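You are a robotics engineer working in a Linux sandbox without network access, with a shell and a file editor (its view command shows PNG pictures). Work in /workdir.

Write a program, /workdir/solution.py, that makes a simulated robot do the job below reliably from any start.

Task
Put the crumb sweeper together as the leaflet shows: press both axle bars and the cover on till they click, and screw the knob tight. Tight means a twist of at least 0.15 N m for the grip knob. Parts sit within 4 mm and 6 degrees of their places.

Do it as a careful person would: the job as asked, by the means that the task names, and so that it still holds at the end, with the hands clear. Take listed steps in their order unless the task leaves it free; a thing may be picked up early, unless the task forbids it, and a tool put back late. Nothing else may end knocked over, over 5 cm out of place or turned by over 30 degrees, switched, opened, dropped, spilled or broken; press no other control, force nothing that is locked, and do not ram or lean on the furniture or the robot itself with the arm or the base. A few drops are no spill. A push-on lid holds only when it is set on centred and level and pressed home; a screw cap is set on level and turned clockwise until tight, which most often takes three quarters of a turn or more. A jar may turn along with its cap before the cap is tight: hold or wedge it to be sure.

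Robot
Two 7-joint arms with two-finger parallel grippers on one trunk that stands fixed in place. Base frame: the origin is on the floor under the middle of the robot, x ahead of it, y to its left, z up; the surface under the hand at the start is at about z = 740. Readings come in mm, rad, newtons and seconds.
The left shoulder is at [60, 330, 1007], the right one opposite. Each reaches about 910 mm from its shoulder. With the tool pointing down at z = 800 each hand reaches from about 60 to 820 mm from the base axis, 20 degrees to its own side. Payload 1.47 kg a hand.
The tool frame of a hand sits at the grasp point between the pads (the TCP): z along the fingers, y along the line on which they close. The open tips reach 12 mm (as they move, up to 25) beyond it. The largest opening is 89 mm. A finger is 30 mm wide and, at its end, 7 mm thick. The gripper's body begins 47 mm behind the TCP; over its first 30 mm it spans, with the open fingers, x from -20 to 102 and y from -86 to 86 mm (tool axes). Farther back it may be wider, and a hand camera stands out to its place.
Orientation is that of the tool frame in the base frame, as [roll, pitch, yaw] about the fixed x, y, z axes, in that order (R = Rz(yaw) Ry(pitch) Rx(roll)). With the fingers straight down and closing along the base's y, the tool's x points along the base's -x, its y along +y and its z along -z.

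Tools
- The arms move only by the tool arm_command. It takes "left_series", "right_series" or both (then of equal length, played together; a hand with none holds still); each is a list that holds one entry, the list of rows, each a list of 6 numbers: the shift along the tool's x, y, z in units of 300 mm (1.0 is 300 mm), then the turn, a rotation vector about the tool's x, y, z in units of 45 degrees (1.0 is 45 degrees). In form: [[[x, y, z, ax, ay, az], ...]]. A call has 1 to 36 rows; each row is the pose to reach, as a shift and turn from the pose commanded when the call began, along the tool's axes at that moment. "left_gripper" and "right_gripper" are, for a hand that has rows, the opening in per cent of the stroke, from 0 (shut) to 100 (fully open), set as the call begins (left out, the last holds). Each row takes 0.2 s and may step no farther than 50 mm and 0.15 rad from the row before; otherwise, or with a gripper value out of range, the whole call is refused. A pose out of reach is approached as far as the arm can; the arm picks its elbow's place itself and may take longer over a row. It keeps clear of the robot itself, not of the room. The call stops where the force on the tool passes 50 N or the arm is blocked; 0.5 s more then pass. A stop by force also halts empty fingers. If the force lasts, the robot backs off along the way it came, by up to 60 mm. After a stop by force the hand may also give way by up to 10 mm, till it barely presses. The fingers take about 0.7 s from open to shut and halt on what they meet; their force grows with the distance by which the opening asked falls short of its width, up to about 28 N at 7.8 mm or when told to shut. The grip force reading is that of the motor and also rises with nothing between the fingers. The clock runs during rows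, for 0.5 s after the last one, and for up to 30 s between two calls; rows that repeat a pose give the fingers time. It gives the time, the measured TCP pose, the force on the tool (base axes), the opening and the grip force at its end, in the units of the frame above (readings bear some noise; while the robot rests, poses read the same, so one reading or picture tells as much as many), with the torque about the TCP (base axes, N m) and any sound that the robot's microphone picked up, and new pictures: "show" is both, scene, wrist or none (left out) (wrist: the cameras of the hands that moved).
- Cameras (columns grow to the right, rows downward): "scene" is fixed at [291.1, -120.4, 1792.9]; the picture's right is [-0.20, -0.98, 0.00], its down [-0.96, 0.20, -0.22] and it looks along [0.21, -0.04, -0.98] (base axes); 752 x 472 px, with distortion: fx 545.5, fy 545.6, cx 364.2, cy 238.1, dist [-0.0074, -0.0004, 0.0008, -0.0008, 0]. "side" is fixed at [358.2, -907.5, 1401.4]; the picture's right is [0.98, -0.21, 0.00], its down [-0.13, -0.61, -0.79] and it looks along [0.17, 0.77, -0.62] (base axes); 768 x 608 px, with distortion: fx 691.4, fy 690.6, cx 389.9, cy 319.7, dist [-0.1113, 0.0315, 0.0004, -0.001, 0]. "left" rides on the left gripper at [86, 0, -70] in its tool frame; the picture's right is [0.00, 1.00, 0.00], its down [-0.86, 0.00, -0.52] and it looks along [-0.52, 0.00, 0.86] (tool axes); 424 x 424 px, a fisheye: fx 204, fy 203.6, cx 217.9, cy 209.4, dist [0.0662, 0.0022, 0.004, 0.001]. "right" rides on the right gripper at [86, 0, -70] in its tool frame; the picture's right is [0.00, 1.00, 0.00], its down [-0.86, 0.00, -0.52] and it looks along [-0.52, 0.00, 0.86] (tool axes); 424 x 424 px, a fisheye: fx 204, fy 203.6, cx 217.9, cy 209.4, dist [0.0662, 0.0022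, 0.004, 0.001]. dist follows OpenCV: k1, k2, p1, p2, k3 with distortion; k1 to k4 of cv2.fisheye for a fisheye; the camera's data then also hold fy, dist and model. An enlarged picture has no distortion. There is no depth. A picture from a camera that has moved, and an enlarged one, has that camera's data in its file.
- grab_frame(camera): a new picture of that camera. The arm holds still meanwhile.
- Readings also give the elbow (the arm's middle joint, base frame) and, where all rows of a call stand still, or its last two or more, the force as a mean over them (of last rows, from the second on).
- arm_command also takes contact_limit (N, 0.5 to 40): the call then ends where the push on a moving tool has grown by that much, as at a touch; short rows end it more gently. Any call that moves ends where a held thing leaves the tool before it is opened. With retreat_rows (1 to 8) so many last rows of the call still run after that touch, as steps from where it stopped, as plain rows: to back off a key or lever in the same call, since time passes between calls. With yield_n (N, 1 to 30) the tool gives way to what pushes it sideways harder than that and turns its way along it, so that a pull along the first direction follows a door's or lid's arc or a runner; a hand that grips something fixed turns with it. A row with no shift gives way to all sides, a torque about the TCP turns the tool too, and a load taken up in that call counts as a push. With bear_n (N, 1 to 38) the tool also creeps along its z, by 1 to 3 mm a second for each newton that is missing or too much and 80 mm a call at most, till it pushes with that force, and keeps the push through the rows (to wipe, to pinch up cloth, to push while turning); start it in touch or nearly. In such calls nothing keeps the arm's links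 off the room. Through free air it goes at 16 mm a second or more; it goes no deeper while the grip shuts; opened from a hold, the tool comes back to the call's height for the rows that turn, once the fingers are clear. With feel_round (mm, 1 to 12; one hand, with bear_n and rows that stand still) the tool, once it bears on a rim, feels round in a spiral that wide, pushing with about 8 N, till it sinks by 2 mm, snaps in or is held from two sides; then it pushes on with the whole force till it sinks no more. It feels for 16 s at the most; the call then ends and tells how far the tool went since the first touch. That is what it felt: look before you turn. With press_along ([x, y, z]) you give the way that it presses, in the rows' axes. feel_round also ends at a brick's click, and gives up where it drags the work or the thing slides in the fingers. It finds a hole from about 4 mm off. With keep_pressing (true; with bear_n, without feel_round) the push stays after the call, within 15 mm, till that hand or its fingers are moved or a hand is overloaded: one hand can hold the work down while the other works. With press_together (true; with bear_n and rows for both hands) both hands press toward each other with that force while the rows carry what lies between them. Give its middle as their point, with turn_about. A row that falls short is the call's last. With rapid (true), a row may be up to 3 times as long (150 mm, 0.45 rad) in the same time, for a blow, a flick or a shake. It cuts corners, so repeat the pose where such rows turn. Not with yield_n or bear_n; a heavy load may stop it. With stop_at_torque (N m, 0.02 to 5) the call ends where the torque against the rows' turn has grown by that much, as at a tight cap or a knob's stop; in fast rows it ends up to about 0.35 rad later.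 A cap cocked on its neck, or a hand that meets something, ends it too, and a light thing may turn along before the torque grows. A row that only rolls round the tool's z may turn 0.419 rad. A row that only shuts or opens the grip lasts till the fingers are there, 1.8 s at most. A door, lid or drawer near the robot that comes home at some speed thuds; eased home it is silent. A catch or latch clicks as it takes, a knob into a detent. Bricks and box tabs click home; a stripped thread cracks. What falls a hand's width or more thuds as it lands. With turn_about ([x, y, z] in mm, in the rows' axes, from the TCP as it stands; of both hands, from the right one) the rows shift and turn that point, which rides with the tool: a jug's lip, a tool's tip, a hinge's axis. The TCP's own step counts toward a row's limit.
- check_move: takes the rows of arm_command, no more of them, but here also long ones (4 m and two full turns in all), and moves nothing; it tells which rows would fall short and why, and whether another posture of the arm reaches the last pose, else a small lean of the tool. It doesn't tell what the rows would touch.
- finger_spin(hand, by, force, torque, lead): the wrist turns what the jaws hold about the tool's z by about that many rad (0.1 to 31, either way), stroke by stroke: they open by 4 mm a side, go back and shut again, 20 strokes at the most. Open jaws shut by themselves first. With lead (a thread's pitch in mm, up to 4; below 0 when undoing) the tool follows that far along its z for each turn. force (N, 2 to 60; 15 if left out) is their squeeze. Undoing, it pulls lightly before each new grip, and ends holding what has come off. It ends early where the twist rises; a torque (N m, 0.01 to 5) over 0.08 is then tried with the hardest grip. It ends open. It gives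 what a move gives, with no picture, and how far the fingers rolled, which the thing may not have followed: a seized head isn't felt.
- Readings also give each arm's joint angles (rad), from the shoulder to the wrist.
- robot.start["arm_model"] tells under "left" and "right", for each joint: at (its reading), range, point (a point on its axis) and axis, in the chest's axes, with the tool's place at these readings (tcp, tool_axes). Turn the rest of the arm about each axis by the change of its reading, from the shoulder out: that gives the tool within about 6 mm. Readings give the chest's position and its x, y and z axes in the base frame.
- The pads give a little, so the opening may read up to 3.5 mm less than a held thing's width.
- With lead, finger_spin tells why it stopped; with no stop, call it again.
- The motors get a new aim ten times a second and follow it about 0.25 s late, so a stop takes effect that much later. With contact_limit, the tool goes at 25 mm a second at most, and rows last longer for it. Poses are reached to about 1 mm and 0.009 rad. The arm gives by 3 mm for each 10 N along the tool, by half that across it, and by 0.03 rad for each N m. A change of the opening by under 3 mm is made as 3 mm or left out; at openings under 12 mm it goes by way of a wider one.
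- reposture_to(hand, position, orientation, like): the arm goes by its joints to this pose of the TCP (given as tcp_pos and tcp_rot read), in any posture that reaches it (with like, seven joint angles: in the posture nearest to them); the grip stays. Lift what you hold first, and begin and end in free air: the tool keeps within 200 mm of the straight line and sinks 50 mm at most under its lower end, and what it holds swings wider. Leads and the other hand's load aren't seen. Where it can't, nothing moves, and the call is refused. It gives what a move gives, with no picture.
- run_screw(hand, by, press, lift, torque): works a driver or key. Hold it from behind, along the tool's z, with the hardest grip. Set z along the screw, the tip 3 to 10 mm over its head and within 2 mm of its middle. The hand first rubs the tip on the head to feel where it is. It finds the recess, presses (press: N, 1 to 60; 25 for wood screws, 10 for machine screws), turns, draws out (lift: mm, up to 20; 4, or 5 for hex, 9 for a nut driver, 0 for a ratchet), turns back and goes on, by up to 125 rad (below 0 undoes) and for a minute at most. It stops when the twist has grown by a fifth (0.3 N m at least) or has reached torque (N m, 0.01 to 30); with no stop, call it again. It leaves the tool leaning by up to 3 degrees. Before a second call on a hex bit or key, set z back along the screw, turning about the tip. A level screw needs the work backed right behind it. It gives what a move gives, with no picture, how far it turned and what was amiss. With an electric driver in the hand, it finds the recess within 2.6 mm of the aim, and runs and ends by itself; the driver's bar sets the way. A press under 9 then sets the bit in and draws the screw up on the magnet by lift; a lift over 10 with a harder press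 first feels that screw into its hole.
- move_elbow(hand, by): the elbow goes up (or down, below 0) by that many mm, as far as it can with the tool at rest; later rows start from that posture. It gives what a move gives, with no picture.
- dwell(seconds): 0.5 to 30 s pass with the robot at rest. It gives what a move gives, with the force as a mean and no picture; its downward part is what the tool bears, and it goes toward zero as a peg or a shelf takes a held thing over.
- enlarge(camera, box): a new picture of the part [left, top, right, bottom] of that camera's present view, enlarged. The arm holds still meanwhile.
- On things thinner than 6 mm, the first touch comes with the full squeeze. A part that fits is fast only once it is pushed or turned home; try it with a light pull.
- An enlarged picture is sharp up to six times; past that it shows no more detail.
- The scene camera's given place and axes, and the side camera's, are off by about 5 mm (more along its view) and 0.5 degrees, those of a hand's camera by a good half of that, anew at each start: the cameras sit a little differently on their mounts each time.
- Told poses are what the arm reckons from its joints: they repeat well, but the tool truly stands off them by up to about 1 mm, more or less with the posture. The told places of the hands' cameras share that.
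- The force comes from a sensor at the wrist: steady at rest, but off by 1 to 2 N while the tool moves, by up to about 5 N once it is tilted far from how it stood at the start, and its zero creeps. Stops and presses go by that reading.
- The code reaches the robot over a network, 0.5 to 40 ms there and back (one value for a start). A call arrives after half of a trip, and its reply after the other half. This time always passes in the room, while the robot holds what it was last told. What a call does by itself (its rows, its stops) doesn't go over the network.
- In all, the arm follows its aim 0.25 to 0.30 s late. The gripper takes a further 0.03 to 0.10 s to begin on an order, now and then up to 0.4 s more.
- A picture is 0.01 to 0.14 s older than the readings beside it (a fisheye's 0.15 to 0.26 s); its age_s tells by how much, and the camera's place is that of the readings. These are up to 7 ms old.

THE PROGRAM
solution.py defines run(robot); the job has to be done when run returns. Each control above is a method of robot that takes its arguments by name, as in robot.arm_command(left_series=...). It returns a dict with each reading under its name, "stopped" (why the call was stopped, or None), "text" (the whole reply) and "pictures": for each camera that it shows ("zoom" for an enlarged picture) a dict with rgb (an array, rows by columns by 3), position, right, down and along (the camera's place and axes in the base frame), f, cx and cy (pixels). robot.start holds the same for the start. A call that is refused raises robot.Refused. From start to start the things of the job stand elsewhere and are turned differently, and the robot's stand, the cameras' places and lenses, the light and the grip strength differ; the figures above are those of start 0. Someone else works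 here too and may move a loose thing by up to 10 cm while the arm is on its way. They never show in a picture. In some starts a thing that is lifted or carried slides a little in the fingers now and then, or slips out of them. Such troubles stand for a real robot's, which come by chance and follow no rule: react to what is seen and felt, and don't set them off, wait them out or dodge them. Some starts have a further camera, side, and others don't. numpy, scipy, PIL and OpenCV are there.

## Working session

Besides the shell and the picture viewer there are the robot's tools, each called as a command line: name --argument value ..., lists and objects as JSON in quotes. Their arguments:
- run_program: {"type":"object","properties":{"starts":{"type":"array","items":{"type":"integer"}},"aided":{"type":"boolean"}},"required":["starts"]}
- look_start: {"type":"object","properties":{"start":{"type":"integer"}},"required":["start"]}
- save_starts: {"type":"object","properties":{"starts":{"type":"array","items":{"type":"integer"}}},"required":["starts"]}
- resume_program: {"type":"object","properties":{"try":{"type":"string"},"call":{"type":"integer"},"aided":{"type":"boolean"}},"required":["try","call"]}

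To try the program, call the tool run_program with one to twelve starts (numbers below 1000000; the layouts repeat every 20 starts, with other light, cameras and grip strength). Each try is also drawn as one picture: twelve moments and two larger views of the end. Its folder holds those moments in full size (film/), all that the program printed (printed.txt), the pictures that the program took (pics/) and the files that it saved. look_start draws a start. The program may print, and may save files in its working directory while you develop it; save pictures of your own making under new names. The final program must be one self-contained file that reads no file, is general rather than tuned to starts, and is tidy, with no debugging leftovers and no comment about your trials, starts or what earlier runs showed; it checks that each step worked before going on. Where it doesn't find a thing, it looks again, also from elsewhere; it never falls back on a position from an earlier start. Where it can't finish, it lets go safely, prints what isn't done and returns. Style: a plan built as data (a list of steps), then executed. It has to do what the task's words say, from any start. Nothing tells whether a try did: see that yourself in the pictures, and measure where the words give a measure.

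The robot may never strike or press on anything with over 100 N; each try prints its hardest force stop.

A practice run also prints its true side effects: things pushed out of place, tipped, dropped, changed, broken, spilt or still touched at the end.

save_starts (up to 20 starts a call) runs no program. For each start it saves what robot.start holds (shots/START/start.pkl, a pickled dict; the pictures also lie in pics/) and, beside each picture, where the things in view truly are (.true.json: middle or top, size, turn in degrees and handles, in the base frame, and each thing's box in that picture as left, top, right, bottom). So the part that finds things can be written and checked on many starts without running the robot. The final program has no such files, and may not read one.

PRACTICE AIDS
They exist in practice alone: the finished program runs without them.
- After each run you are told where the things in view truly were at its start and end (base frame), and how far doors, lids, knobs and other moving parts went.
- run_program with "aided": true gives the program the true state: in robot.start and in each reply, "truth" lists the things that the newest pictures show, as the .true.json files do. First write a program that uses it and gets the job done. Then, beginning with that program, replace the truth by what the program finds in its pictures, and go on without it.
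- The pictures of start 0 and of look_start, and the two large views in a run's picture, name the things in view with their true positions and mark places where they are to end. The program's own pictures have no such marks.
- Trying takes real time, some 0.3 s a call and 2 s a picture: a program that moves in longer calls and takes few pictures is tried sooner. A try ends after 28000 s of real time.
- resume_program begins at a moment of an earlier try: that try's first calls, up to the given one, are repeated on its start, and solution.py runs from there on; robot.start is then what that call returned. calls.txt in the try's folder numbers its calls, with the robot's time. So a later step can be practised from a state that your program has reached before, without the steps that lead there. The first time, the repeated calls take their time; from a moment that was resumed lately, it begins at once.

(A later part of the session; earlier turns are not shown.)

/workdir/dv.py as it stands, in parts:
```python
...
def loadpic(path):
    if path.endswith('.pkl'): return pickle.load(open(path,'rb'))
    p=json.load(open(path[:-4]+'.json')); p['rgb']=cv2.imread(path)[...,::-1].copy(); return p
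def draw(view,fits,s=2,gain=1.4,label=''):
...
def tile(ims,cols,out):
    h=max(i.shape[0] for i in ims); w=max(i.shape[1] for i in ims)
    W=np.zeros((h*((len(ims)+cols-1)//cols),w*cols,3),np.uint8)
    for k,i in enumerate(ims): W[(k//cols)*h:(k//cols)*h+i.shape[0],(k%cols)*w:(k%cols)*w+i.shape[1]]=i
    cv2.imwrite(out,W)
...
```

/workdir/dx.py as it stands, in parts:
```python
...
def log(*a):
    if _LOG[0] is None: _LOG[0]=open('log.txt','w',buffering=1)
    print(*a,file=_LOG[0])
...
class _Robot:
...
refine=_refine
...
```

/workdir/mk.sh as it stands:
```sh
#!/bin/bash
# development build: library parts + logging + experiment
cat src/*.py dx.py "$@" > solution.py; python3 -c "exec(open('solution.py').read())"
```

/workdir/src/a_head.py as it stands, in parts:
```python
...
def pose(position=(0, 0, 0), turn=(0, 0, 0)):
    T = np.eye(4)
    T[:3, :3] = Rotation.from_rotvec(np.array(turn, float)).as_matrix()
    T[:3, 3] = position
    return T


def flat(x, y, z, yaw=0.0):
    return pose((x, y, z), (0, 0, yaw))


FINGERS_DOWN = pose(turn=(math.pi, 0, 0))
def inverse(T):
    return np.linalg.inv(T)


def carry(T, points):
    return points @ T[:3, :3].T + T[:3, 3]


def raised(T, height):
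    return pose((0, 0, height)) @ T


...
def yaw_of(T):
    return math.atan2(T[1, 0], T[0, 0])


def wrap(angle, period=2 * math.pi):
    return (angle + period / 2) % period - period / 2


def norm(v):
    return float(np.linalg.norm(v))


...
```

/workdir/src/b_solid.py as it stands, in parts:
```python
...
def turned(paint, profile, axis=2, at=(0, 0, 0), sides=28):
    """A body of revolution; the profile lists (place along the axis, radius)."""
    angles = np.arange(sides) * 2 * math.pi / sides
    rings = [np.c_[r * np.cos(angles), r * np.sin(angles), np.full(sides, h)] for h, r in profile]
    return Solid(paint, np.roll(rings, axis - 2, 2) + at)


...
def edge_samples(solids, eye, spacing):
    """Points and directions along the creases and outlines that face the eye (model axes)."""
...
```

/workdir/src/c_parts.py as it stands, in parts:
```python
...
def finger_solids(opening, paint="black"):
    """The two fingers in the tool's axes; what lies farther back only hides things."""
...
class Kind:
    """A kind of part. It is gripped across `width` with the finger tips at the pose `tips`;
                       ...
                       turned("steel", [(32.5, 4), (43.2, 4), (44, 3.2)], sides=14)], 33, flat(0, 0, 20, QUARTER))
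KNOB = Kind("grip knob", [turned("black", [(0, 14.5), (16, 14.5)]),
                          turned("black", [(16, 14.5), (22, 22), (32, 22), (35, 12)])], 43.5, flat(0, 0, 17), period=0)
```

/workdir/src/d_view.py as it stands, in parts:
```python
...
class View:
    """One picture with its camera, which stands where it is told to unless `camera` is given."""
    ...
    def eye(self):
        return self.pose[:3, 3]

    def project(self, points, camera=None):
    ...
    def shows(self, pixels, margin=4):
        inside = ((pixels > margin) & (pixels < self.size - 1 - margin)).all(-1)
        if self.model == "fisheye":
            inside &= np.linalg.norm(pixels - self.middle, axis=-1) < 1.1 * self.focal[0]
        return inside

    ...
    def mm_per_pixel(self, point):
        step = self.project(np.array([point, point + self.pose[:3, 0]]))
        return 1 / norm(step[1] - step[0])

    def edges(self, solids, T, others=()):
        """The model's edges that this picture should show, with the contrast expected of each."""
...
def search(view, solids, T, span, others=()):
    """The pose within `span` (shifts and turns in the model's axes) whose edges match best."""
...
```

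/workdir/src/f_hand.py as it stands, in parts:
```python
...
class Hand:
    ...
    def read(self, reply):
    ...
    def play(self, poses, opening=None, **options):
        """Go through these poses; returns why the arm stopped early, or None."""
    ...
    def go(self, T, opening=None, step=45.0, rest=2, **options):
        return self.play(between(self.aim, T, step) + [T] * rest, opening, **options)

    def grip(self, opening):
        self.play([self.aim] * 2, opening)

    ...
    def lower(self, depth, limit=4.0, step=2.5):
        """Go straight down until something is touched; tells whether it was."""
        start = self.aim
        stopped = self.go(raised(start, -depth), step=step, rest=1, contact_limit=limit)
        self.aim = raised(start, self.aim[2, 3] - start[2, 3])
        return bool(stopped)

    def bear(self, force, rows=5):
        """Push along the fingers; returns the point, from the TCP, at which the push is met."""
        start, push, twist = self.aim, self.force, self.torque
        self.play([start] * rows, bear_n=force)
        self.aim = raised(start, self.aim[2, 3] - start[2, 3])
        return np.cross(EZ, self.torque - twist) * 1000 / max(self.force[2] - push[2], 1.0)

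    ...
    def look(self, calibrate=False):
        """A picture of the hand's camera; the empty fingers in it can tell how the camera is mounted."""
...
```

View /workdir/v/a.png

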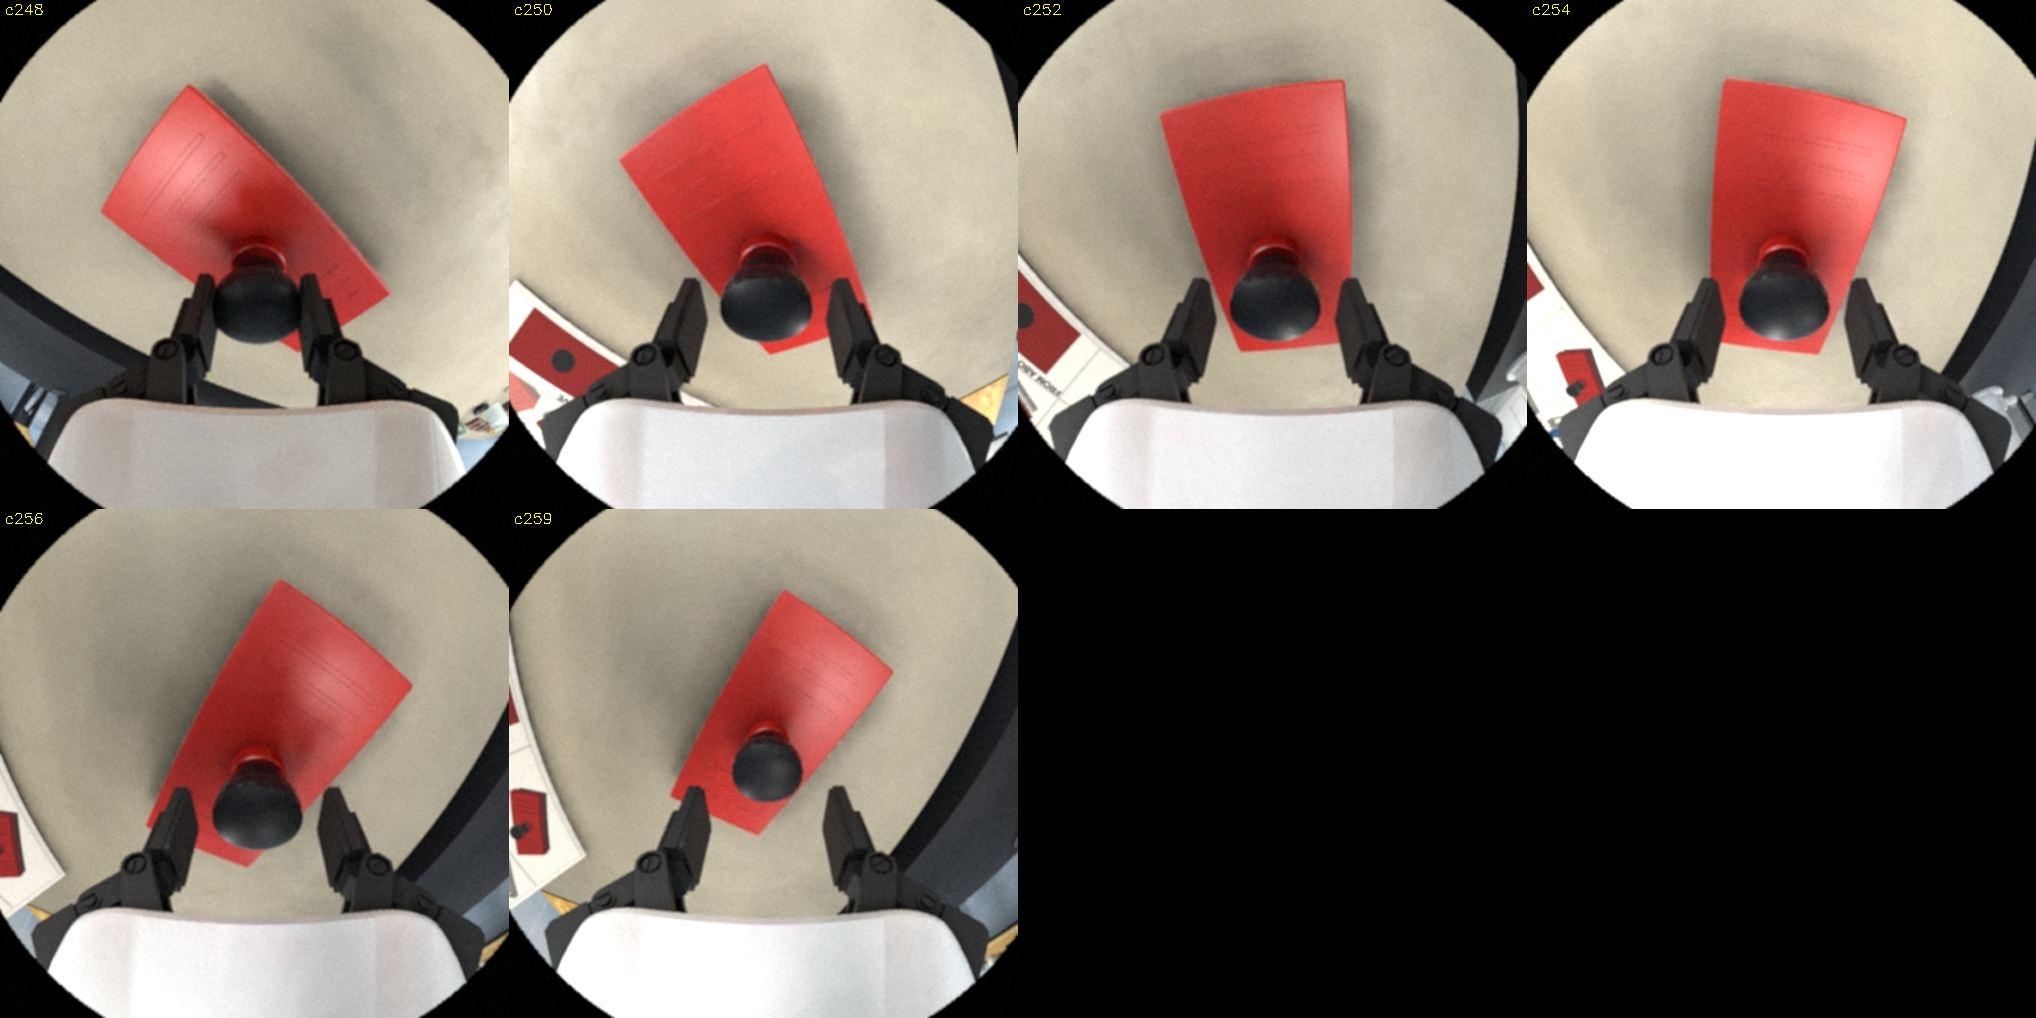

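```bash
cd /workdir; cat > e4.py <<'EOF'

def tr(robot,hand):
    v=hand.look()
    log('   TRUTH',[(t.get('name'),{k:t[k] for k in t if k not in('name','box','handles')}) for t in robot.truth if 'knob' in t.get('name','') or 'cover' in t.get('name','')])
def run(robot):
    robot=_Robot(robot)
    log(list(robot.start))
    hand=Hand(robot,'right')
    tr(robot,hand)
    T0=flat(438,-86.3,832,0)
    def at(yaw,z): return flat(438,-86.3,z,yaw)@FINGERS_DOWN
    z=832
    for k in range(7):
        # back stroke, counter-clockwise seen from above
        y0=yaw_of(hand.aim)
        n=int(math.ceil(abs(wrap(0.0-y0)+1.5)/0.4))
        tot=wrap(0.0-y0)+1.5
        hand.play([hand.aim]*2+[at(y0+tot*i/n,z) for i in range(1,n+1)] if 0 else [hand.aim@pose(turn=(0,0,-tot*i/n)) for i in range(1,n+1)]+[hand.aim@pose(turn=(0,0,-tot))]*2,52)
        hand.go(at(yaw_of(hand.aim),z))
        hand.grip(0)
        hand.bear(12,rows=4)
        s=hand.aim
        st=hand.play([s@pose(turn=(0,0,0.15*i)) for i in range(1,21)],bear_n=12,stop_at_torque=0.25)
        log(hand.reply['text'][:300].replace('\n',' | '))
        tr(robot,hand)
        hand.grip(52)
        if st: break
    hand.go(raised(hand.aim,40)); tr(robot,hand)
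EOF
./mk.sh e4.py
```

```text
(no output)
```

resume_program --try "011_start9" --call 255 --aided true

```text
start 9: the program ran to its end; ended at 505 s after 38 calls; force stops 0; side effects: none; picture: runs/012_start9/film.png
truly, at the start (base frame, mm): sweeper chassis middle [428.0, -85.0, 754.0], turned -97.0 degrees; wheel axle middle [406.0, 315.0, 749.0], turned -138.0 degrees; brush roller middle [584.0, -73.0, 752.0], turned -58.0 degrees; crumb pan middle [583.0, 293.0, 752.0], turned -59.0 degrees; wheel axle middle [343.0, 94.0, 749.0], turned 160.0 degrees; brush roller middle [477.0, 141.0, 752.0], turned 10.0 degrees; crumb pan middle [568.0, 159.0, 752.0], turned -83.0 degrees; brush comb middle [409.0, 132.0, 751.0], turned -167.0 degrees; axle bar middle [339.0, -83.0, 745.0], turned -83.0 degrees; axle bar middle [278.0, -13.0, 745.0], turned 93.0 degrees; sweeper cover middle [511.0, -363.0, 762.0], turned 61.0 degrees; grip knob middle [563.0, -191.0, 757.0], turned -95.0 degrees
truly, at the end (base frame, mm): sweeper chassis middle [441.0, -86.0, 754.0], turned -115.0 degrees; wheel axle middle [408.0, -156.0, 749.0], turned -115.0 degrees; brush roller middle [432.0, -103.0, 752.0], turned -115.0 degrees; crumb pan middle [420.0, -131.0, 755.0], turned -115.0 degrees; wheel axle middle [473.0, -15.0, 749.0], turned 65.0 degrees; brush roller middle [448.0, -69.0, 752.0], turned 65.0 degrees; crumb pan middle [462.0, -41.0, 755.0], turned -115.0 degrees; brush comb middle [440.0, -85.0, 758.0], turned -115.0 degrees; axle bar middle [404.0, -69.0, 765.0], turned -115.0 degrees; axle bar middle [478.0, -103.0, 765.0], turned 65.0 degrees; sweeper cover middle [441.0, -86.0, 778.0], turned 65.0 degrees; grip knob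 middle [441.0, -86.0, 806.0], turned -85.0 degrees; leaflet middle [804.0, -7.0, 873.0], turned -84.0 degrees; white dish middle [535.0, 745.0, 748.0], turned -90.0 degrees; toothpick pot middle [330.0, 815.0, 770.0], turned -90.0 degrees; soy sauce cruet middle [370.0, 900.0, 783.0], turned -90.0 degrees
```

```bash
cd /workdir; cut -c1-420 runs/012_start9/log.txt
```

```text
['stopped', 'text', 'time', 'left_tcp_pos', 'left_tcp_rot', 'left_contact_force', 'left_mean force', 'left_torque', 'left_opening', 'left_grasp_force', 'left_joint angles', 'left_elbow', 'right_tcp_pos', 'right_tcp_rot', 'right_contact_force', 'right_mean force', 'right_torque', 'right_opening', 'right_grasp_force', 'right_joint angles', 'right_elbow', 'chest position', 'chest axes', 'fingers rolled', 'strokes', 'tru
#1 pic right look<tr<run
   TRUTH [('sweeper cover', {'centre': [438.0, -86.0, 778.0], 'size': [199.0, 99.0, 44.0], 'yaw': 70.0, 'tilt': 0, 'foot_top_z': [756.0, 800.0]}), ('grip knob', {'centre': [438.0, -86.0, 808.0], 'size': [44.0, 44.0, 35.0], 'yaw': -2.0, 'tilt': 0, 'foot_top_z': [791.0, 826.0]})]
#2 444s run<<module><_run_code r [437.90 -85.90 833.90] yaw 85.89 tilt 0.56 F [ 0.  -0.4 -0.1] T [0.05 0.01 0.02] o 52.4 q7 -0.88
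#3 445s run<<module><_run_code r [438.20 -86.30 832.50] yaw 85.89 tilt 0.24 F [ 0.1 -0.3 -0.2] T [0.04 0.02 0.02] o 52.4 q7 -0.89
#4 447s grip<run<<module> r [438.20 -86.20 832.60] yaw 85.89 tilt 0.24 F [ 0.  -0.2  0. ] T [0.04 0.   0.02] o 44.0 q7 -0.89
#5 448s bear<_bear<run r [439.70 -85.60 832.70] yaw 85.89 tilt 0.34 F [-2.9 -1.6 11.4] T [-0.02  0.19  0.02] o 44.0 q7 -0.89
#6 453s run<<module><_run_code r [439.70 -83.60 832.00] yaw -85.77 tilt 0.12 F [-0.7  0.5 11.8] T [-0.12  0.3   0.05] o 44.0 q7 2.08
time: 452.6 | left_tcp_pos: [379.8, 519.9, 1000.1] | left_tcp_rot: [3.136, -0.002, 1.051] | left_contact_force: [0.0, 0.0, 0.1] | left_torque: [0.0, -0.01, 0.0] | left_opening: 0.0 | left_grasp_force: 22.2 | left_joint angles: [-0.394, -0.356, -0.126, 2.299, -0.044, 1.192, 0.553] | left_elbow: [8.0, 316.1, 1300.0] | 
#7 pic right look<tr<run
   TRUTH [('sweeper cover', {'centre': [440.0, -85.0, 778.0], 'size': [199.0, 99.0, 44.0], 'yaw': 70.0, 'tilt': 0, 'foot_top_z': [756.0, 800.0]}), ('grip knob', {'centre': [440.0, -85.0, 808.0], 'size': [44.0, 44.0, 35.0], 'yaw': -174.0, 'tilt': 0, 'foot_top_z': [790.0, 825.0]})]
#8 454s grip<run<<module> r [439.50 -83.80 832.00] yaw -85.89 tilt 0.23 F [ 0.2 -0.2 -0.1] T [0.02 0.03 0.03] o 52.4 q7 2.08
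#9 457s run<<module><_run_code r [438.00 -86.60 824.80] yaw 85.71 tilt 0.27 F [ 0.2 -0.3 -0.2] T [0.04 0.03 0.02] o 52.4 q7 -0.87
#10 458s run<<module><_run_code r [438.20 -86.30 832.90] yaw 85.71 tilt 0.24 F [ 0.1 -0.4 -0.1] T [0.05 0.03 0.02] o 52.4 q7 -0.88
#11 459s grip<run<<module> r [438.50 -86.10 833.20] yaw 85.60 tilt 0.29 F [-0.3 -0.9  2.4] T [0.04 0.04 0.03] o 43.1 q7 -0.87
#12 460s bear<_bear<run r [439.10 -85.40 833.20] yaw 85.60 tilt 0.29 F [-3.1 -3.  12.5] T [-0.04  0.2   0.03] o 43.1 q7 -0.87
#13 465s run<<module><_run_code r [439.90 -82.90 832.40] yaw -85.71 tilt 0.31 F [ 0.4  2.4 11.3] T [-0.13  0.26  0.05] o 43.1 q7 2.08
time: 464.9 | left_tcp_pos: [379.9, 519.9, 1000.1] | left_tcp_rot: [3.136, -0.002, 1.051] | left_contact_force: [0.0, 0.0, 0.2] | left_torque: [-0.01, 0.0, 0.01] | left_opening: 0.0 | left_grasp_force: 22.5 | left_joint angles: [-0.394, -0.356, -0.126, 2.299, -0.044, 1.192, 0.553] | left_elbow: [8.0, 316.1, 1300.0]
#14 pic right look<tr<run
   TRUTH [('sweeper cover', {'centre': [440.0, -84.0, 778.0], 'size': [199.0, 99.0, 44.0], 'yaw': 70.0, 'tilt': 0, 'foot_top_z': [756.0, 800.0]}), ('grip knob', {'centre': [440.0, -84.0, 807.0], 'size': [44.0, 44.0, 35.0], 'yaw': 15.0, 'tilt': 0, 'foot_top_z': [790.0, 825.0]})]
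#15 466s grip<run<<module> r [440.40 -83.20 832.30] yaw -85.71 tilt 0.15 F [ 0.1 -0.3  0. ] T [0.04 0.01 0.02] o 51.9 q7 2.08
#16 469s run<<module><_run_code r [437.80 -85.90 825.80] yaw 85.49 tilt 0.17 F [ 0.  -0.3  0.1] T [0.04 0.   0.03] o 51.9 q7 -0.86
#17 470s run<<module><_run_code r [438.60 -86.30 831.20] yaw 85.37 tilt 0.19 F [ 0.1 -0.2 -0.1] T [0.03 0.02 0.01] o 51.9 q7 -0.88
#18 472s grip<run<<module> r [438.40 -86.40 832.00] yaw 85.37 tilt 0.27 F [ 0.  -0.4  0. ] T [0.05 0.   0.01] o 44.0 q7 -0.88
#19 473s bear<_bear<run r [439.40 -85.80 831.60] yaw 85.37 tilt 0.30 F [-2.2 -2.8 13. ] T [-0.01  0.2   0.03] o 44.0 q7 -0.88
#20 478s run<<module><_run_code r [440.50 -82.40 831.30] yaw -86.12 tilt 0.51 F [-0.3  2.7 11.8] T [0.13 0.08 0.05] o 44.0 q7 2.08
time: 477.8 | left_tcp_pos: [379.8, 520.0, 1000.1] | left_tcp_rot: [3.136, -0.002, 1.051] | left_contact_force: [0.0, 0.2, 0.1] | left_torque: [-0.03, 0.0, 0.01] | left_opening: 0.0 | left_grasp_force: 22.6 | left_joint angles: [-0.394, -0.356, -0.126, 2.299, -0.044, 1.192, 0.553] | left_elbow: [8.0, 316.1, 1300.0]
#21 pic right look<tr<run
   TRUTH [('sweeper cover', {'centre': [441.0, -84.0, 778.0], 'size': [199.0, 99.0, 44.0], 'yaw': 70.0, 'tilt': 0, 'foot_top_z': [756.0, 800.0]}), ('grip knob', {'centre': [441.0, -84.0, 807.0], 'size': [44.0, 44.0, 35.0], 'yaw': -156.0, 'tilt': 0, 'foot_top_z': [789.0, 824.0]})]
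#22 479s grip<run<<module> r [440.20 -82.70 831.30] yaw -86.12 tilt 0.35 F [ 0.1 -0.4 -0.1] T [0.05 0.02 0.02] o 52.4 q7 2.08
#23 482s run<<module><_run_code r [438.40 -86.40 823.60] yaw 85.83 tilt 0.12 F [ 0.1 -0.3  0. ] T [0.04 0.01 0.02] o 52.4 q7 -0.86
#24 483s run<<module><_run_code r [437.60 -85.90 832.30] yaw 85.77 tilt 0.30 F [ 0.  -0.4 -0.2] T [0.05 0.   0.02] o 52.4 q7 -0.88
#25 484s grip<run<<module> r [438.10 -85.80 832.80] yaw 85.77 tilt 0.41 F [-0.5 -1.   2.3] T [0.07 0.02 0.02] o 43.6 q7 -0.88
#26 486s bear<_bear<run r [438.70 -85.40 832.60] yaw 85.77 tilt 0.40 F [-2.9 -1.7 11.8] T [0.01 0.17 0.01] o 43.6 q7 -0.88
#27 490s run<<module><_run_code r [440.00 -83.00 831.90] yaw -85.77 tilt 0.45 F [ 0.9  1.8 11. ] T [0.01 0.06 0.03] o 43.6 q7 2.08
time: 490.1 | left_tcp_pos: [379.9, 519.9, 1000.1] | left_tcp_rot: [3.136, -0.002, 1.051] | left_contact_force: [-0.1, 0.0, 0.1] | left_torque: [0.01, -0.02, 0.01] | left_opening: 0.0 | left_grasp_force: 22.6 | left_joint angles: [-0.394, -0.356, -0.126, 2.299, -0.044, 1.192, 0.553] | left_elbow: [8.0, 316.1, 1300.
#28 pic right look<tr<run
   TRUTH [('sweeper cover', {'centre': [440.0, -84.0, 778.0], 'size': [199.0, 99.0, 44.0], 'yaw': 69.0, 'tilt': 0, 'foot_top_z': [756.0, 800.0]}), ('grip knob', {'centre': [440.0, -84.0, 806.0], 'size': [44.0, 44.0, 35.0], 'yaw': 32.0, 'tilt': 0, 'foot_top_z': [788.0, 824.0]})]
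#29 492s grip<run<<module> r [439.80 -83.20 831.90] yaw -85.77 tilt 0.35 F [ 0.1 -0.5 -0.2] T [0.07 0.01 0.02] o 52.4 q7 2.08
#30 494s run<<module><_run_code r [437.80 -86.30 824.70] yaw 85.60 tilt 0.25 F [ 0.  -0.4 -0.1] T [0.06 0.   0.02] o 52.4 q7 -0.86
#31 495s run<<module><_run_code r [437.60 -86.50 831.80] yaw 85.60 tilt 0.25 F [ 0.2 -0.4 -0.2] T [0.06 0.03 0.02] o 52.4 q7 -0.87
#32 497s grip<run<<module> r [437.90 -86.30 832.30] yaw 85.60 tilt 0.12 F [ 0.3 -0.5  0.1] T [ 0.16 -0.04  0.02] o 43.6 q7 -0.86
#33 498s bear<_bear<run r [439.20 -85.10 832.50] yaw 85.60 tilt 0.15 F [-1.8 -2.1 13. ] T [0.06 0.15 0.04] o 43.6 q7 -0.86
#34 502s run<<module><_run_code r [439.50 -84.70 832.10] yaw -31.91 tilt 0.15 F [ 0.2 -1.2  0.6] T [ 0.06  0.   -0.03] o 43.6 q7 1.16 STOP row 15 the torque grew by the amount asked; the commanded pose is now the measured one
time: 502.3 | left_tcp_pos: [380.0, 519.8, 1000.1] | left_tcp_rot: [3.136, -0.002, 1.051] | left_contact_force: [0.1, 0.1, 0.3] | left_torque: [-0.01, 0.0, 0.01] | left_opening: 0.0 | left_grasp_force: 22.3 | left_joint angles: [-0.394, -0.356, -0.126, 2.299, -0.044, 1.192, 0.553] | left_elbow: [8.0, 316.1, 1300.0]
#35 pic right look<tr<run
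   TRUTH [('sweeper cover', {'centre': [441.0, -86.0, 778.0], 'size': [199.0, 99.0, 44.0], 'yaw': 65.0, 'tilt': 0, 'foot_top_z': [756.0, 800.0]}), ('grip knob', {'centre': [441.0, -86.0, 806.0], 'size': [44.0, 44.0, 35.0], 'yaw': -85.0, 'tilt': 0, 'foot_top_z': [788.0, 823.0]})]
#36 503s grip<run<<module> r [439.50 -84.70 832.10] yaw -31.40 tilt 0.15 F [ 0.1 -0.3 -0.1] T [0.04 0.02 0.02] o 51.9 q7 1.15
#37 505s run<<module><_run_code r [440.20 -84.80 871.80] yaw -31.40 tilt 0.12 F [ 0.2 -0.3 -0.1] T [0.04 0.03 0.01] o 52.4 q7 1.13
#38 pic right look<tr<run
   TRUTH [('sweeper cover', {'centre': [441.0, -86.0, 778.0], 'size': [199.0, 99.0, 44.0], 'yaw': 65.0, 'tilt': 0, 'foot_top_z': [756.0, 800.0]}), ('grip knob', {'centre': [441.0, -86.0, 806.0], 'size': [44.0, 44.0, 35.0], 'yaw': -85.0, 'tilt': 0, 'foot_top_z': [788.0, 823.0]})]
```

```bash
cd /workdir; grep -n "== PICK\|SETBACK\|BEAR\|SURVEY\|fit check_seated" runs/011_start1/log.txt | cut -c1-250; echo; grep -n "== PICK\|SETBACK\|BEAR\|SURVEY\|fit check_seated" runs/011_start9/log.txt | cut -c1-250
```

```text
4:SURVEY [418.65 -42.97 740.01] yaw 109.60 tilt 0.01 [('cover', 520, -351), ('bar', 298, -34), ('bar', 616, -127), ('pan', 559, 95), ('pan', 578, 229), ('roller', 297, 139), ('roller', 248, -39), ('axle', 460, 161), ('axle', 556, -107), ('comb', 343,
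5:== PICK wheel axle left lean 0
34:      BEAR wheel axle [75.36 -0.79 9.58] yaw -90.19 tilt 0.30 contact [-15.02  -5.64]
40:      fit check_seated [77.39 -2.10 13.73] yaw 89.84 tilt 1.87 sup 0.61 n 140
41:== PICK wheel axle left lean 0
69:      BEAR wheel axle [-78.20 -0.40 9.84] yaw -90.09 tilt 0.36 contact [-12.54  15.26]
75:      fit check_seated [-76.76 -2.35 13.27] yaw 90.08 tilt 1.46 sup 0.65 n 144
76:== PICK brush roller left lean 0
83:SETBACK the brush roller is not where it was
85:== PICK brush roller left lean 0
113:      BEAR brush roller [17.46 -0.76 14.13] yaw -90.16 tilt 0.20 contact [-4.08 17.23]
119:      fit check_seated [19.63 -1.81 14.56] yaw 89.98 tilt 1.25 sup 0.78 n 166
120:== PICK brush roller left lean 0
148:      BEAR brush roller [-20.45 -1.06 13.08] yaw -90.11 tilt 0.20 contact [ 1.78 -8.69]
154:      fit check_seated [-19.75 -1.96 14.88] yaw 90.50 tilt 1.97 sup 0.70 n 168
155:== PICK comb left lean 0
183:      BEAR comb [-1.09 -0.33 11.66] yaw -90.15 tilt 0.51 contact [-39.17  13.27]
193:      BEAR comb [-2.14 -0.55 11.26] yaw -90.16 tilt 0.36 contact [-41.7    5.69]
203:      BEAR comb [-2.41 -0.09 11.85] yaw -90.14 tilt 0.32 contact [-24.63 -12.54]
213:      BEAR comb [-1.66 0.15 11.39] yaw -90.21 tilt 0.48 contact [-32.32   8.76]
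215:SETBACK the comb does not go into its place
225:== PICK comb left lean 0
253:      BEAR comb [-0.45 -0.69 12.55] yaw -90.04 tilt 0.25 contact [40.53  7.21]
263:      BEAR comb [-1.66 -0.05 13.09] yaw -90.16 tilt 0.17 contact [30.62  3.86]
273:      BEAR comb [-2.85 -0.35 12.51] yaw -89.96 tilt 0.35 contact [27.91 11.87]
283:      BEAR comb [-3.12 0.94 12.68] yaw -89.81 tilt 0.23 contact [35.56 11.8 ]
285:SETBACK the comb does not go into its place
295:== PICK comb left lean 0
323:      BEAR comb [-1.05 0.12 11.91] yaw -90.19 tilt 0.28 contact [-41.13  15.86]
333:      BEAR comb [-1.66 -0.06 12.05] yaw -90.07 tilt 0.31 contact [-29.87  -0.22]
343:      BEAR comb [-1.65 -1.15 11.75] yaw -90.06 tilt 0.32 contact [-34.38   5.4 ]
353:      BEAR comb [-2.04 -1.30 11.96] yaw -90.12 tilt 0.26 contact [-26.91  11.71]
355:SETBACK the comb does not go into its place
365:== PICK comb left lean 0
393:      BEAR comb [-0.25 -0.04 11.13] yaw -90.11 tilt 0.64 contact [-44.56  14.05]
403:      BEAR comb [-1.71 -1.01 7.40] yaw -90.04 tilt 0.19 contact [51.92 -5.74]
409:      fit check_seated [0.12 -0.35 7.76] yaw 89.84 tilt 1.27 sup 0.87 n 189
410:== PICK crumb pan left lean 0
438:      BEAR crumb pan [47.26 -0.62 2.74] yaw -89.86 tilt 0.19 contact [-8.24 -0.06]
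444:      fit check_seated [49.24 -0.00 4.39] yaw 89.59 tilt 1.05 sup 0.85 n 78
445:== PICK crumb pan left lean 0
473:      BEAR crumb pan [-48.23 -0.46 3.07] yaw -89.71 tilt 0.10 contact [-1.48 -4.87]
479:      fit check_seated [-48.77 -1.24 5.84] yaw 90.38 tilt 0.24 sup 0.86 n 76
480:== PICK axle bar left lean 0
508:      BEAR axle bar [-0.47 40.72 23.24] yaw 179.96 tilt 0.13 contact [-44.87  -4.76]
513:      fit check_seated [-0.26 40.74 21.20] yaw -0.08 tilt 0.44 sup 1.00 n 236
518:== PICK axle bar right lean 0
549:      BEAR axle bar [-0.02 -42.25 27.39] yaw -0.12 tilt 0.64 contact [-49.94   4.98]
559:      BEAR axle bar [0.61 -43.61 26.95] yaw -0.09 tilt 0.10 contact [-55.52   9.76]
569:      BEAR axle bar [0.45 -44.01 27.66] yaw 0.07 tilt 0.17 contact [-29.39  15.54]
579:      BEAR axle bar [0.73 -45.64 27.15] yaw -0.05 tilt 0.06 contact [-36.18   0.72]
581:SETBACK the axle bar does not go into its place
591:== PICK axle bar right lean 0
619:      BEAR axle bar [-0.08 -41.09 22.94] yaw -0.01 tilt 0.16 contact [-28.18  11.15]
624:      fit check_seated [0.46 -40.86 20.93] yaw 0.26 tilt 0.55 sup 1.00 n 207
629:== PICK cover right lean 0
657:      BEAR cover [0.30 -0.90 16.54] yaw 179.89 tilt 0.11 contact [-9.26 -2.3 ]
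659:      BEAR cover [0.99 -3.51 15.03] yaw 179.94 tilt 0.41 contact [ 4.73 -9.57]
665:      fit check_seated [0.85 -2.43 15.23] yaw -0.13 tilt 0.21 sup 0.74 n 411
666:== PICK grip knob right lean 0
694:      BEAR grip knob [0.02 -0.65 56.00] yaw -89.86 tilt 0.21 contact [-12.31   0.95]
696:      BEAR grip knob [0.05 -0.87 55.90] yaw -89.86 tilt 0.21 contact [-15.44  -5.75]

4:SURVEY [433.29 -83.87 740.00] yaw 82.71 tilt 0.00 [('cover', 516, -361), ('bar', 283, -12), ('bar', 343, -81), ('pan', 587, 295), ('pan', 572, 160), ('roller', 481, 142), ('roller', 589, -70), ('axle', 410, 316), ('axle', 348, 94), ('comb', 413, 13
5:== PICK wheel axle right lean 0
34:      BEAR wheel axle [77.50 -0.88 9.12] yaw -90.04 tilt 0.23 contact [ 4.02 -4.87]
40:      fit check_seated [77.36 -2.80 14.03] yaw 89.92 tilt 2.21 sup 0.60 n 128
41:== PICK wheel axle left lean 0
71:      BEAR wheel axle [-78.64 -0.61 9.87] yaw -90.22 tilt 0.19 contact [-4.79  4.32]
77:      fit check_seated [-77.73 -1.37 11.84] yaw 89.99 tilt 1.20 sup 0.67 n 138
78:== PICK brush roller left lean 0
106:      BEAR brush roller [17.55 -1.35 14.30] yaw -90.32 tilt 0.63 contact [-10.94  -4.15]
112:      fit check_seated [18.97 0.46 12.40] yaw 89.59 tilt 0.17 sup 0.87 n 135
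113:== PICK brush roller left lean 0
141:      BEAR brush roller [-19.82 -0.52 14.57] yaw -89.99 tilt 0.34 contact [  4.29 -13.03]
147:      fit check_seated [-20.17 -2.89 16.25] yaw 90.27 tilt 2.83 sup 0.74 n 176
148:== PICK comb left lean 0
176:      BEAR comb [-0.51 -0.81 11.01] yaw -89.90 tilt 0.12 contact [-40.9   -3.17]
186:      BEAR comb [-0.57 -2.06 7.52] yaw -89.97 tilt 0.47 contact [36.25  7.52]
192:      fit check_seated [-0.60 -1.82 7.07] yaw 89.93 tilt 1.14 sup 0.93 n 190
193:== PICK crumb pan left lean 0
221:      BEAR crumb pan [47.54 -1.21 3.12] yaw -90.16 tilt 0.18 contact [-22.93  -8.98]
227:      fit check_seated [49.81 -0.99 3.45] yaw 90.20 tilt 0.57 sup 0.95 n 82
228:== PICK crumb pan left lean 0
256:      BEAR crumb pan [-49.20 -0.82 3.45] yaw -89.86 tilt 0.08 contact [-22.89   1.99]
262:      fit check_seated [-50.03 1.46 -1.31] yaw 90.35 tilt 1.96 sup 0.94 n 80
263:== PICK axle bar left lean 0
291:      BEAR axle bar [-1.68 40.34 22.89] yaw 179.92 tilt 0.34 contact [-18.32   0.34]
296:      fit check_seated [-0.41 41.43 20.85] yaw -0.25 tilt 0.21 sup 1.00 n 219
301:== PICK axle bar left lean 0
330:      BEAR axle bar [-1.41 -42.14 21.51] yaw -179.88 tilt 0.09 contact [-31.05 -17.52]
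335:      fit check_seated [-0.05 -40.47 20.65] yaw 0.32 tilt 0.19 sup 1.00 n 242
340:== PICK cover right lean 0
369:      BEAR cover [0.47 0.12 16.60] yaw -179.88 tilt 0.02 contact [12.26 -4.62]
371:      BEAR cover [2.63 -2.62 15.30] yaw -179.88 tilt 0.19 contact [  9.85 -10.82]
377:      fit check_seated [1.40 -2.09 15.32] yaw 0.14 tilt 0.20 sup 0.78 n 410
378:== PICK grip knob right lean 0
406:      BEAR grip knob [0.31 -0.31 53.57] yaw -45.21 tilt 0.25 contact [-5.72  2.35]
408:      BEAR grip knob [0.43 -0.49 53.57] yaw -45.21 tilt 0.25 contact [-12.19   4.57]
```

```bash
cd /workdir; cat dv.py; cat > m18.py <<'EOF'
exec(open('dv.py').read())
ims=[]
for r,n in [('011_start9','c231'),('011_start9','c233'),('011_start9','c238'),('011_start9','c243'),('011_start9','c209'),('011_start9','c259')]:
    p=loadpic(f'runs/{r}/{n}.pkl'); v=View(p,p['tcp']@p['mount'])
    if n=='c259': P=flat(438,-86,790.5)
    elif n=='c238' or n=='c243': P=p['tcp']@KNOB.grip()
    else: P=flat(563.7,-191,740)
    c=v.project(P[:3,3]+(0,0,17)); h=int(38/v.mm_per_pixel(P[:3,3]))
    M=np.array([[250/h,0,250-c[0]*250/h],[0,250/h,250-c[1]*250/h]])
    im=cv2.warpAffine(v.rgb,M,(500,500),flags=cv2.INTER_CUBIC)
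    im=(255*(im/255.)**0.5).astype(np.uint8)
    e=v.edges(KNOB.solids,P)
    for q in v.project(carry(P,e.points)):
        u=M@np.r_[q,1]; cv2.circle(im,(int(u[0]),int(u[1])),1,(0,255,0),-1)
    ims.append(im)
tile(ims,3,'v/a.png')
EOF
python3 m18.py
```

```text
# development helpers
import glob,pickle,json,sys,time
for f in sorted(glob.glob('/workdir/src/*.py')):
    exec(compile(open(f).read(),f,'exec'))
np.set_printoptions(precision=2,suppress=True,linewidth=170)
def loadpic(path):
    if path.endswith('.pkl'): return pickle.load(open(path,'rb'))
    p=json.load(open(path[:-4]+'.json')); p['rgb']=cv2.imread(path)[...,::-1].copy(); return p
def draw(view,fits,s=2,gain=1.4,label=''):
    im=cv2.resize(np.clip(view.rgb[...,::-1]*float(gain),0,255).astype(np.uint8),None,fx=s,fy=s,interpolation=cv2.INTER_CUBIC)
    for f in fits:
        if f is None or f.points is None: continue
        px=view.project(carry(f.pose,f.points)); m=((px-f.targets)*f.across).sum(1)
        for p,e,w in zip(px,m,f.weights):
            col=(0,255,0) if (w>0 and abs(e)<1) else ((0,200,255) if w>0 else (0,0,255))
            cv2.circle(im,tuple(np.round(((p+.5)*s-.5)*16).astype(int)),12,col,-1,cv2.LINE_AA,4)
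    cv2.putText(im,label,(4,14),0,0.5,(0,255,255))
    return im
def tile(ims,cols,out):
    h=max(i.shape[0] for i in ims); w=max(i.shape[1] for i in ims)
    W=np.zeros((h*((len(ims)+cols-1)//cols),w*cols,3),np.uint8)
    for k,i in enumerate(ims): W[(k//cols)*h:(k//cols)*h+i.shape[0],(k%cols)*w:(k%cols)*w+i.shape[1]]=i
    cv2.imwrite(out,W)
def ps(T): return '[%.2f %.2f %.2f] yaw %.2f tilt %.2f'%(*T[:3,3],math.degrees(yaw_of(T)),math.degrees(math.acos(min(1,abs(T[2,2])))))

NAMES={'wheel axle':AXLE,'brush roller':ROLLER,'brush comb':COMB,'crumb pan':PAN,'axle bar':BAR,'sweeper cover':COVER,'grip knob':KNOB,'sweeper chassis':CHASSIS}
def truepose(t):
    k=NAMES[t['name']]; return k,flat(*t['centre'][:2],740+k.rest,math.radians(t['yaw']+(90 if k in(AXLE,ROLLER,COMB,PAN) else 0)))
def allthings(s):
    out={}
    for c in ('scene','side','left','right'):
        try: L=json.load(open(f'/workdir/shots/{s}/pics/000_{c}.true.json'))['things']
        except FileNotFoundError: continue
        for t in L: out[(t['name'],tuple(t['centre']))]=t
    return list(out.values())
```

View /workdir/v/a.png

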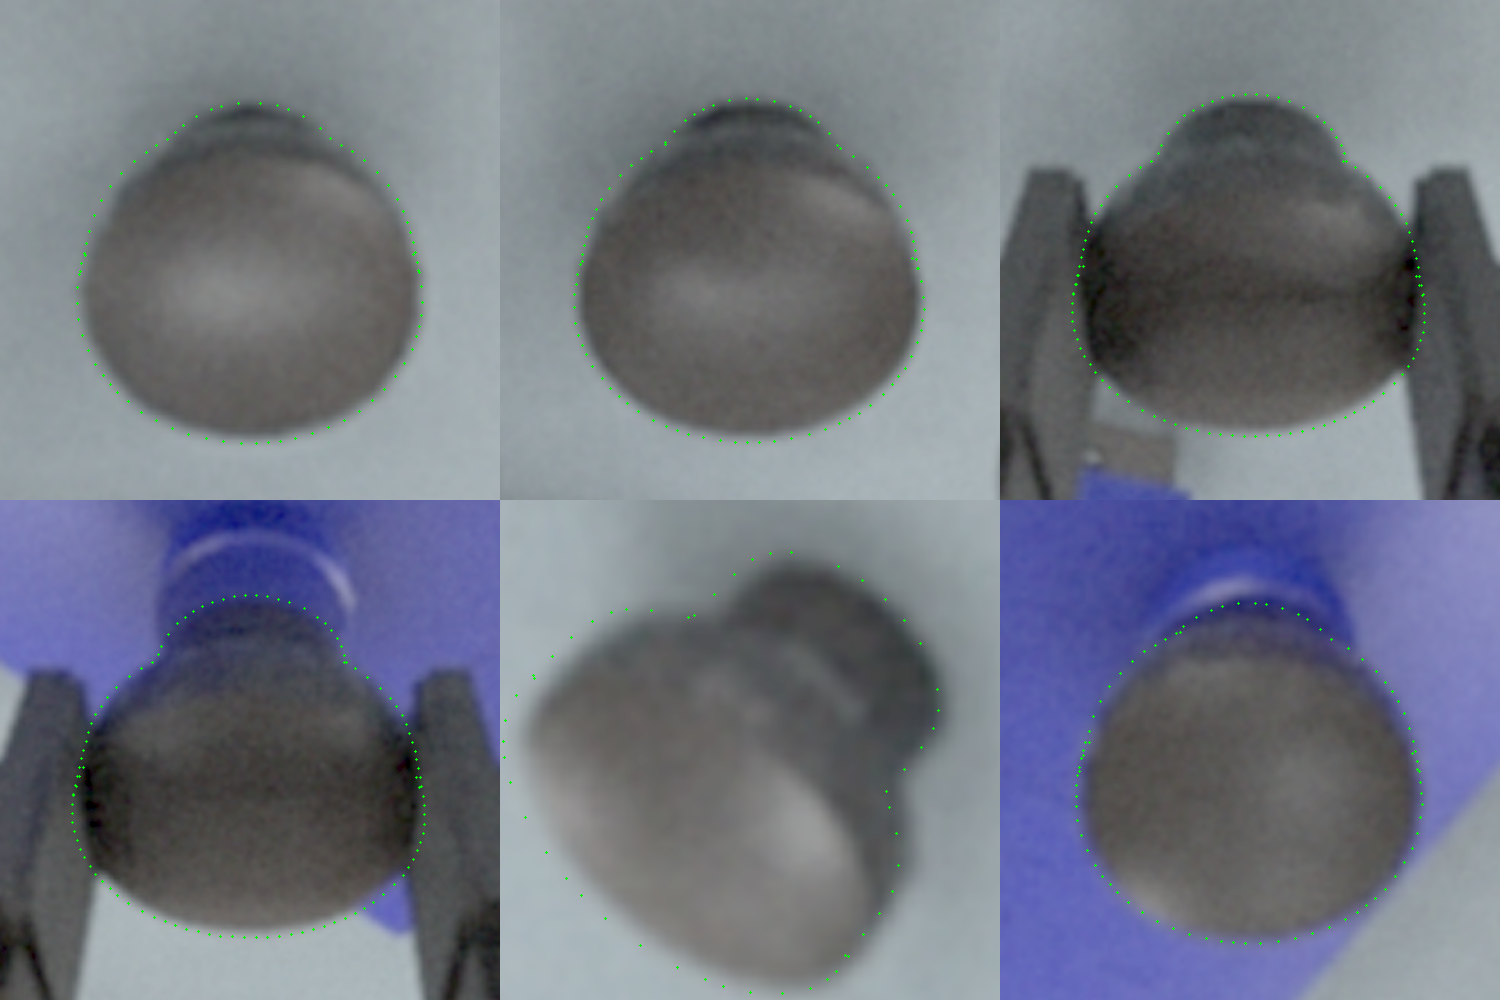

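```bash
cd /workdir; cat > m19.py <<'EOF'
exec(open('dv.py').read())
from scipy.optimize import least_squares
def build(q):
    rb,hb,z1,r1,z2,z3,r4,z4,r5=q
    return [turned("black",[(0,rb),(hb,rb)]),turned("black",[(hb,min(rb-1,r1-3)),(z1,r1),(z2,21.9),(z3,21.9),(z4,r4),(35,r5)])]
data=[]
for r,names,P0 in [('011_start9',['c209','c211','c216','c231','c233'],flat(563.7,-191,739.8)),]:
    for n in names:
        p=loadpic(f'runs/{r}/{n}.pkl'); data.append((View(p,p['tcp']@p['mount'],[(finger_solids(p['open'],'unknown'),p['tcp'])]),P0,'t'))
for r,names in [('011_start9',['c238','c240']),('011_start1',['c414','c416'])]:
    for n in names:
        p=loadpic(f'runs/{r}/{n}.pkl'); data.append((View(p,p['tcp']@p['mount'],[(finger_solids(p['open'],'unknown'),p['tcp'])]),p['tcp']@KNOB.grip(),'h'))
# more pictures that show the knob on the table
for r,P0 in [('011_start9',flat(563.7,-191,739.8))]:
    for f in sorted(glob.glob(f'runs/{r}/c*.pkl')):
        p=loadpic(f)
        if 'tcp' in p and int(f[-7:-4])<205:
            v=View(p,p['tcp']@p['mount'],[(finger_solids(p['open'],'unknown'),p['tcp'])])
            if v.shows(v.project(P0[:3,3]),30) and norm(v.eye-P0[:3,3])<210: data.append((v,P0,'t'))
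print(len(data))
q=np.array([14,10,19,18,25,30,19,33,10.])
for it in range(6):
    S=build(q); obs=[]
    for v,P,w in data:
        T=search(v,S,P,(4,4,0,0,0,0)); f=refine(v,S,T,np.array([3,3,0.1,1e-3,1e-3,1e-3]))
        if f.support>0.6: obs.append((v,f))
    def res(x):
        S2=build(x); out=[]
        for v,f in obs:
            pts,_=edge_samples(S2,carry(inverse(f.pose),v.eye),0.15)
            W=carry(f.pose,pts); d=np.linalg.norm(W-v.eye,axis=1)
            px=v.project(W); k=f.weights>0.2
            t,a=f.targets[k],f.across[k]; c=v.project(carry(f.pose,np.array([0,0,20.])))
            a=a*np.sign(((t-c)*a).sum(1))[:,None]
            D=px[None]-t[:,None]; al=np.abs(D[...,0]*a[:,None,1]-D[...,1]*a[:,None,0]); ac=(D*a[:,None]).sum(2)
            out.append(np.clip(np.where((al<0.5)&(np.abs(ac)<6),ac,-6).max(1),-2,2))
        return np.r_[np.concatenate(out),0.3*(x-q)]
    r0=res(q); J=np.stack([(res(q+0.25*e)-res(q-0.25*e))/0.5 for e in np.eye(len(q))],1)
    q=q-np.clip(np.linalg.solve(J.T@J+2*np.eye(len(q)),J.T@r0),-1.5,1.5)
    print(len(obs),np.sqrt((r0**2).mean()).round(3),q,np.mean([f.support for v,f in obs]).round(2))
tile([draw(v,[f],2) for v,f in obs[:8]],4,'v/a.png')
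EOF
ls runs/011_start1/c41*; python3 m19.py
```

```text
runs/011_start1/c414.pkl
runs/011_start1/c416.pkl
runs/011_start1/c419.pkl
12
12 0.518 [14.2   9.97 18.86 18.38 24.73 30.84 19.69 32.74 10.  ] 0.79
12 0.374 [14.25  9.9  18.62 18.86 24.43 31.07 19.65 32.7  10.  ] 0.87
12 0.372 [14.25  9.89 18.54 19.11 24.04 31.14 19.54 32.68 10.  ] 0.88
12 0.377 [14.22  9.95 18.35 19.39 23.73 31.16 19.45 32.66 10.  ] 0.89
12 0.391 [14.18 10.02 18.25 19.63 23.39 31.19 19.4  32.67 10.  ] 0.91
12 0.393 [14.15 10.2  18.61 20.3  23.21 31.23 19.37 32.66 10.  ] 0.92
```

```bash
cd /workdir; tail -8 runs/012_start9/calls.txt; python3 - <<'EOF'
import re
s=open('src/c_parts.py').read()
i=s.index('KNOB = Kind')
s=s[:i]+'''KNOB = Kind("grip knob", [turned("black", [(0, 14.1), (10, 14.1)]),
                          turned("black", [(10, 13), (18.6, 20.3), (23, 21.9), (31.2, 21.9), (32.7, 19.4), (35, 10)])],
            43.5, flat(0, 0, 17), period=0)
'''
open('src/c_parts.py','w').write(s)
EOF
cat > e4.py <<'EOF'

def tr(robot,hand):
    v=hand.look()
    log('   TRUTH',[(t.get('name'),{k:t[k] for k in t if k in('centre','yaw')}) for t in robot.truth if 'knob' in t.get('name','') or 'cover' in t.get('name','')])
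def run(robot):
    robot=_Robot(robot)
    hand=Hand(robot,'right')
    tr(robot,hand)
    hand.go(flat(441,-86,830,yaw_of(hand.aim))@FINGERS_DOWN)
    hand.grip(0)
    for F in (8,14,22,34):
        hand.bear(F,rows=4)
        for k in range(4):
            s=hand.aim
            hand.play([s@pose(turn=(0,0,0.03*i)) for i in range(1,3)]+[s@pose(turn=(0,0,0.06))],bear_n=F)
        tr(robot,hand)
    s=hand.aim
    hand.play([s@pose(turn=(0,0,-0.005))]*3,bear_n=14)
    s=hand.aim
    hand.play([s@pose(turn=(0,0,0.02*i)) for i in range(1,21)],bear_n=14,stop_at_torque=0.2)
    tr(robot,hand)
    hand.go(raised(hand.aim,25),step=5); tr(robot,hand)
    hand.lower(40); log(hand.reply['text'][-400:])
    hand.grip(52)
    hand.go(raised(hand.aim,40)); tr(robot,hand)
EOF
./mk.sh e4.py
```

```text
286 495.4 s arm_command
287 497.1 s arm_command
288 498.4 s arm_command
289 502.3 s arm_command
290 502.3 s grab_frame
291 503.4 s arm_command
292 504.6 s arm_command
293 504.6 s grab_frame
```

resume_program --try "012_start9" --call 291 --aided true

```text
start 9: the program ran to its end; ended at 540 s after 36 calls; force stops 0; side effects: none; picture: runs/013_start9/film.png
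truly, at the start (base frame, mm): sweeper chassis middle [428.0, -85.0, 754.0], turned -97.0 degrees; wheel axle middle [406.0, 315.0, 749.0], turned -138.0 degrees; brush roller middle [584.0, -73.0, 752.0], turned -58.0 degrees; crumb pan middle [583.0, 293.0, 752.0], turned -59.0 degrees; wheel axle middle [343.0, 94.0, 749.0], turned 160.0 degrees; brush roller middle [477.0, 141.0, 752.0], turned 10.0 degrees; crumb pan middle [568.0, 159.0, 752.0], turned -83.0 degrees; brush comb middle [409.0, 132.0, 751.0], turned -167.0 degrees; axle bar middle [339.0, -83.0, 745.0], turned -83.0 degrees; axle bar middle [278.0, -13.0, 745.0], turned 93.0 degrees; sweeper cover middle [511.0, -363.0, 762.0], turned 61.0 degrees; grip knob middle [563.0, -191.0, 757.0], turned -95.0 degrees
truly, at the end (base frame, mm): sweeper chassis middle [447.0, -83.0, 754.0], turned -153.0 degrees; sweeper cover middle [447.0, -83.0, 778.0], turned 27.0 degrees; grip knob middle [447.0, -83.0, 806.0], turned -123.0 degrees; leaflet middle [804.0, -7.0, 873.0], turned -84.0 degrees; white dish middle [535.0, 745.0, 748.0], turned -90.0 degrees; toothpick pot middle [330.0, 815.0, 770.0], turned -90.0 degrees
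```

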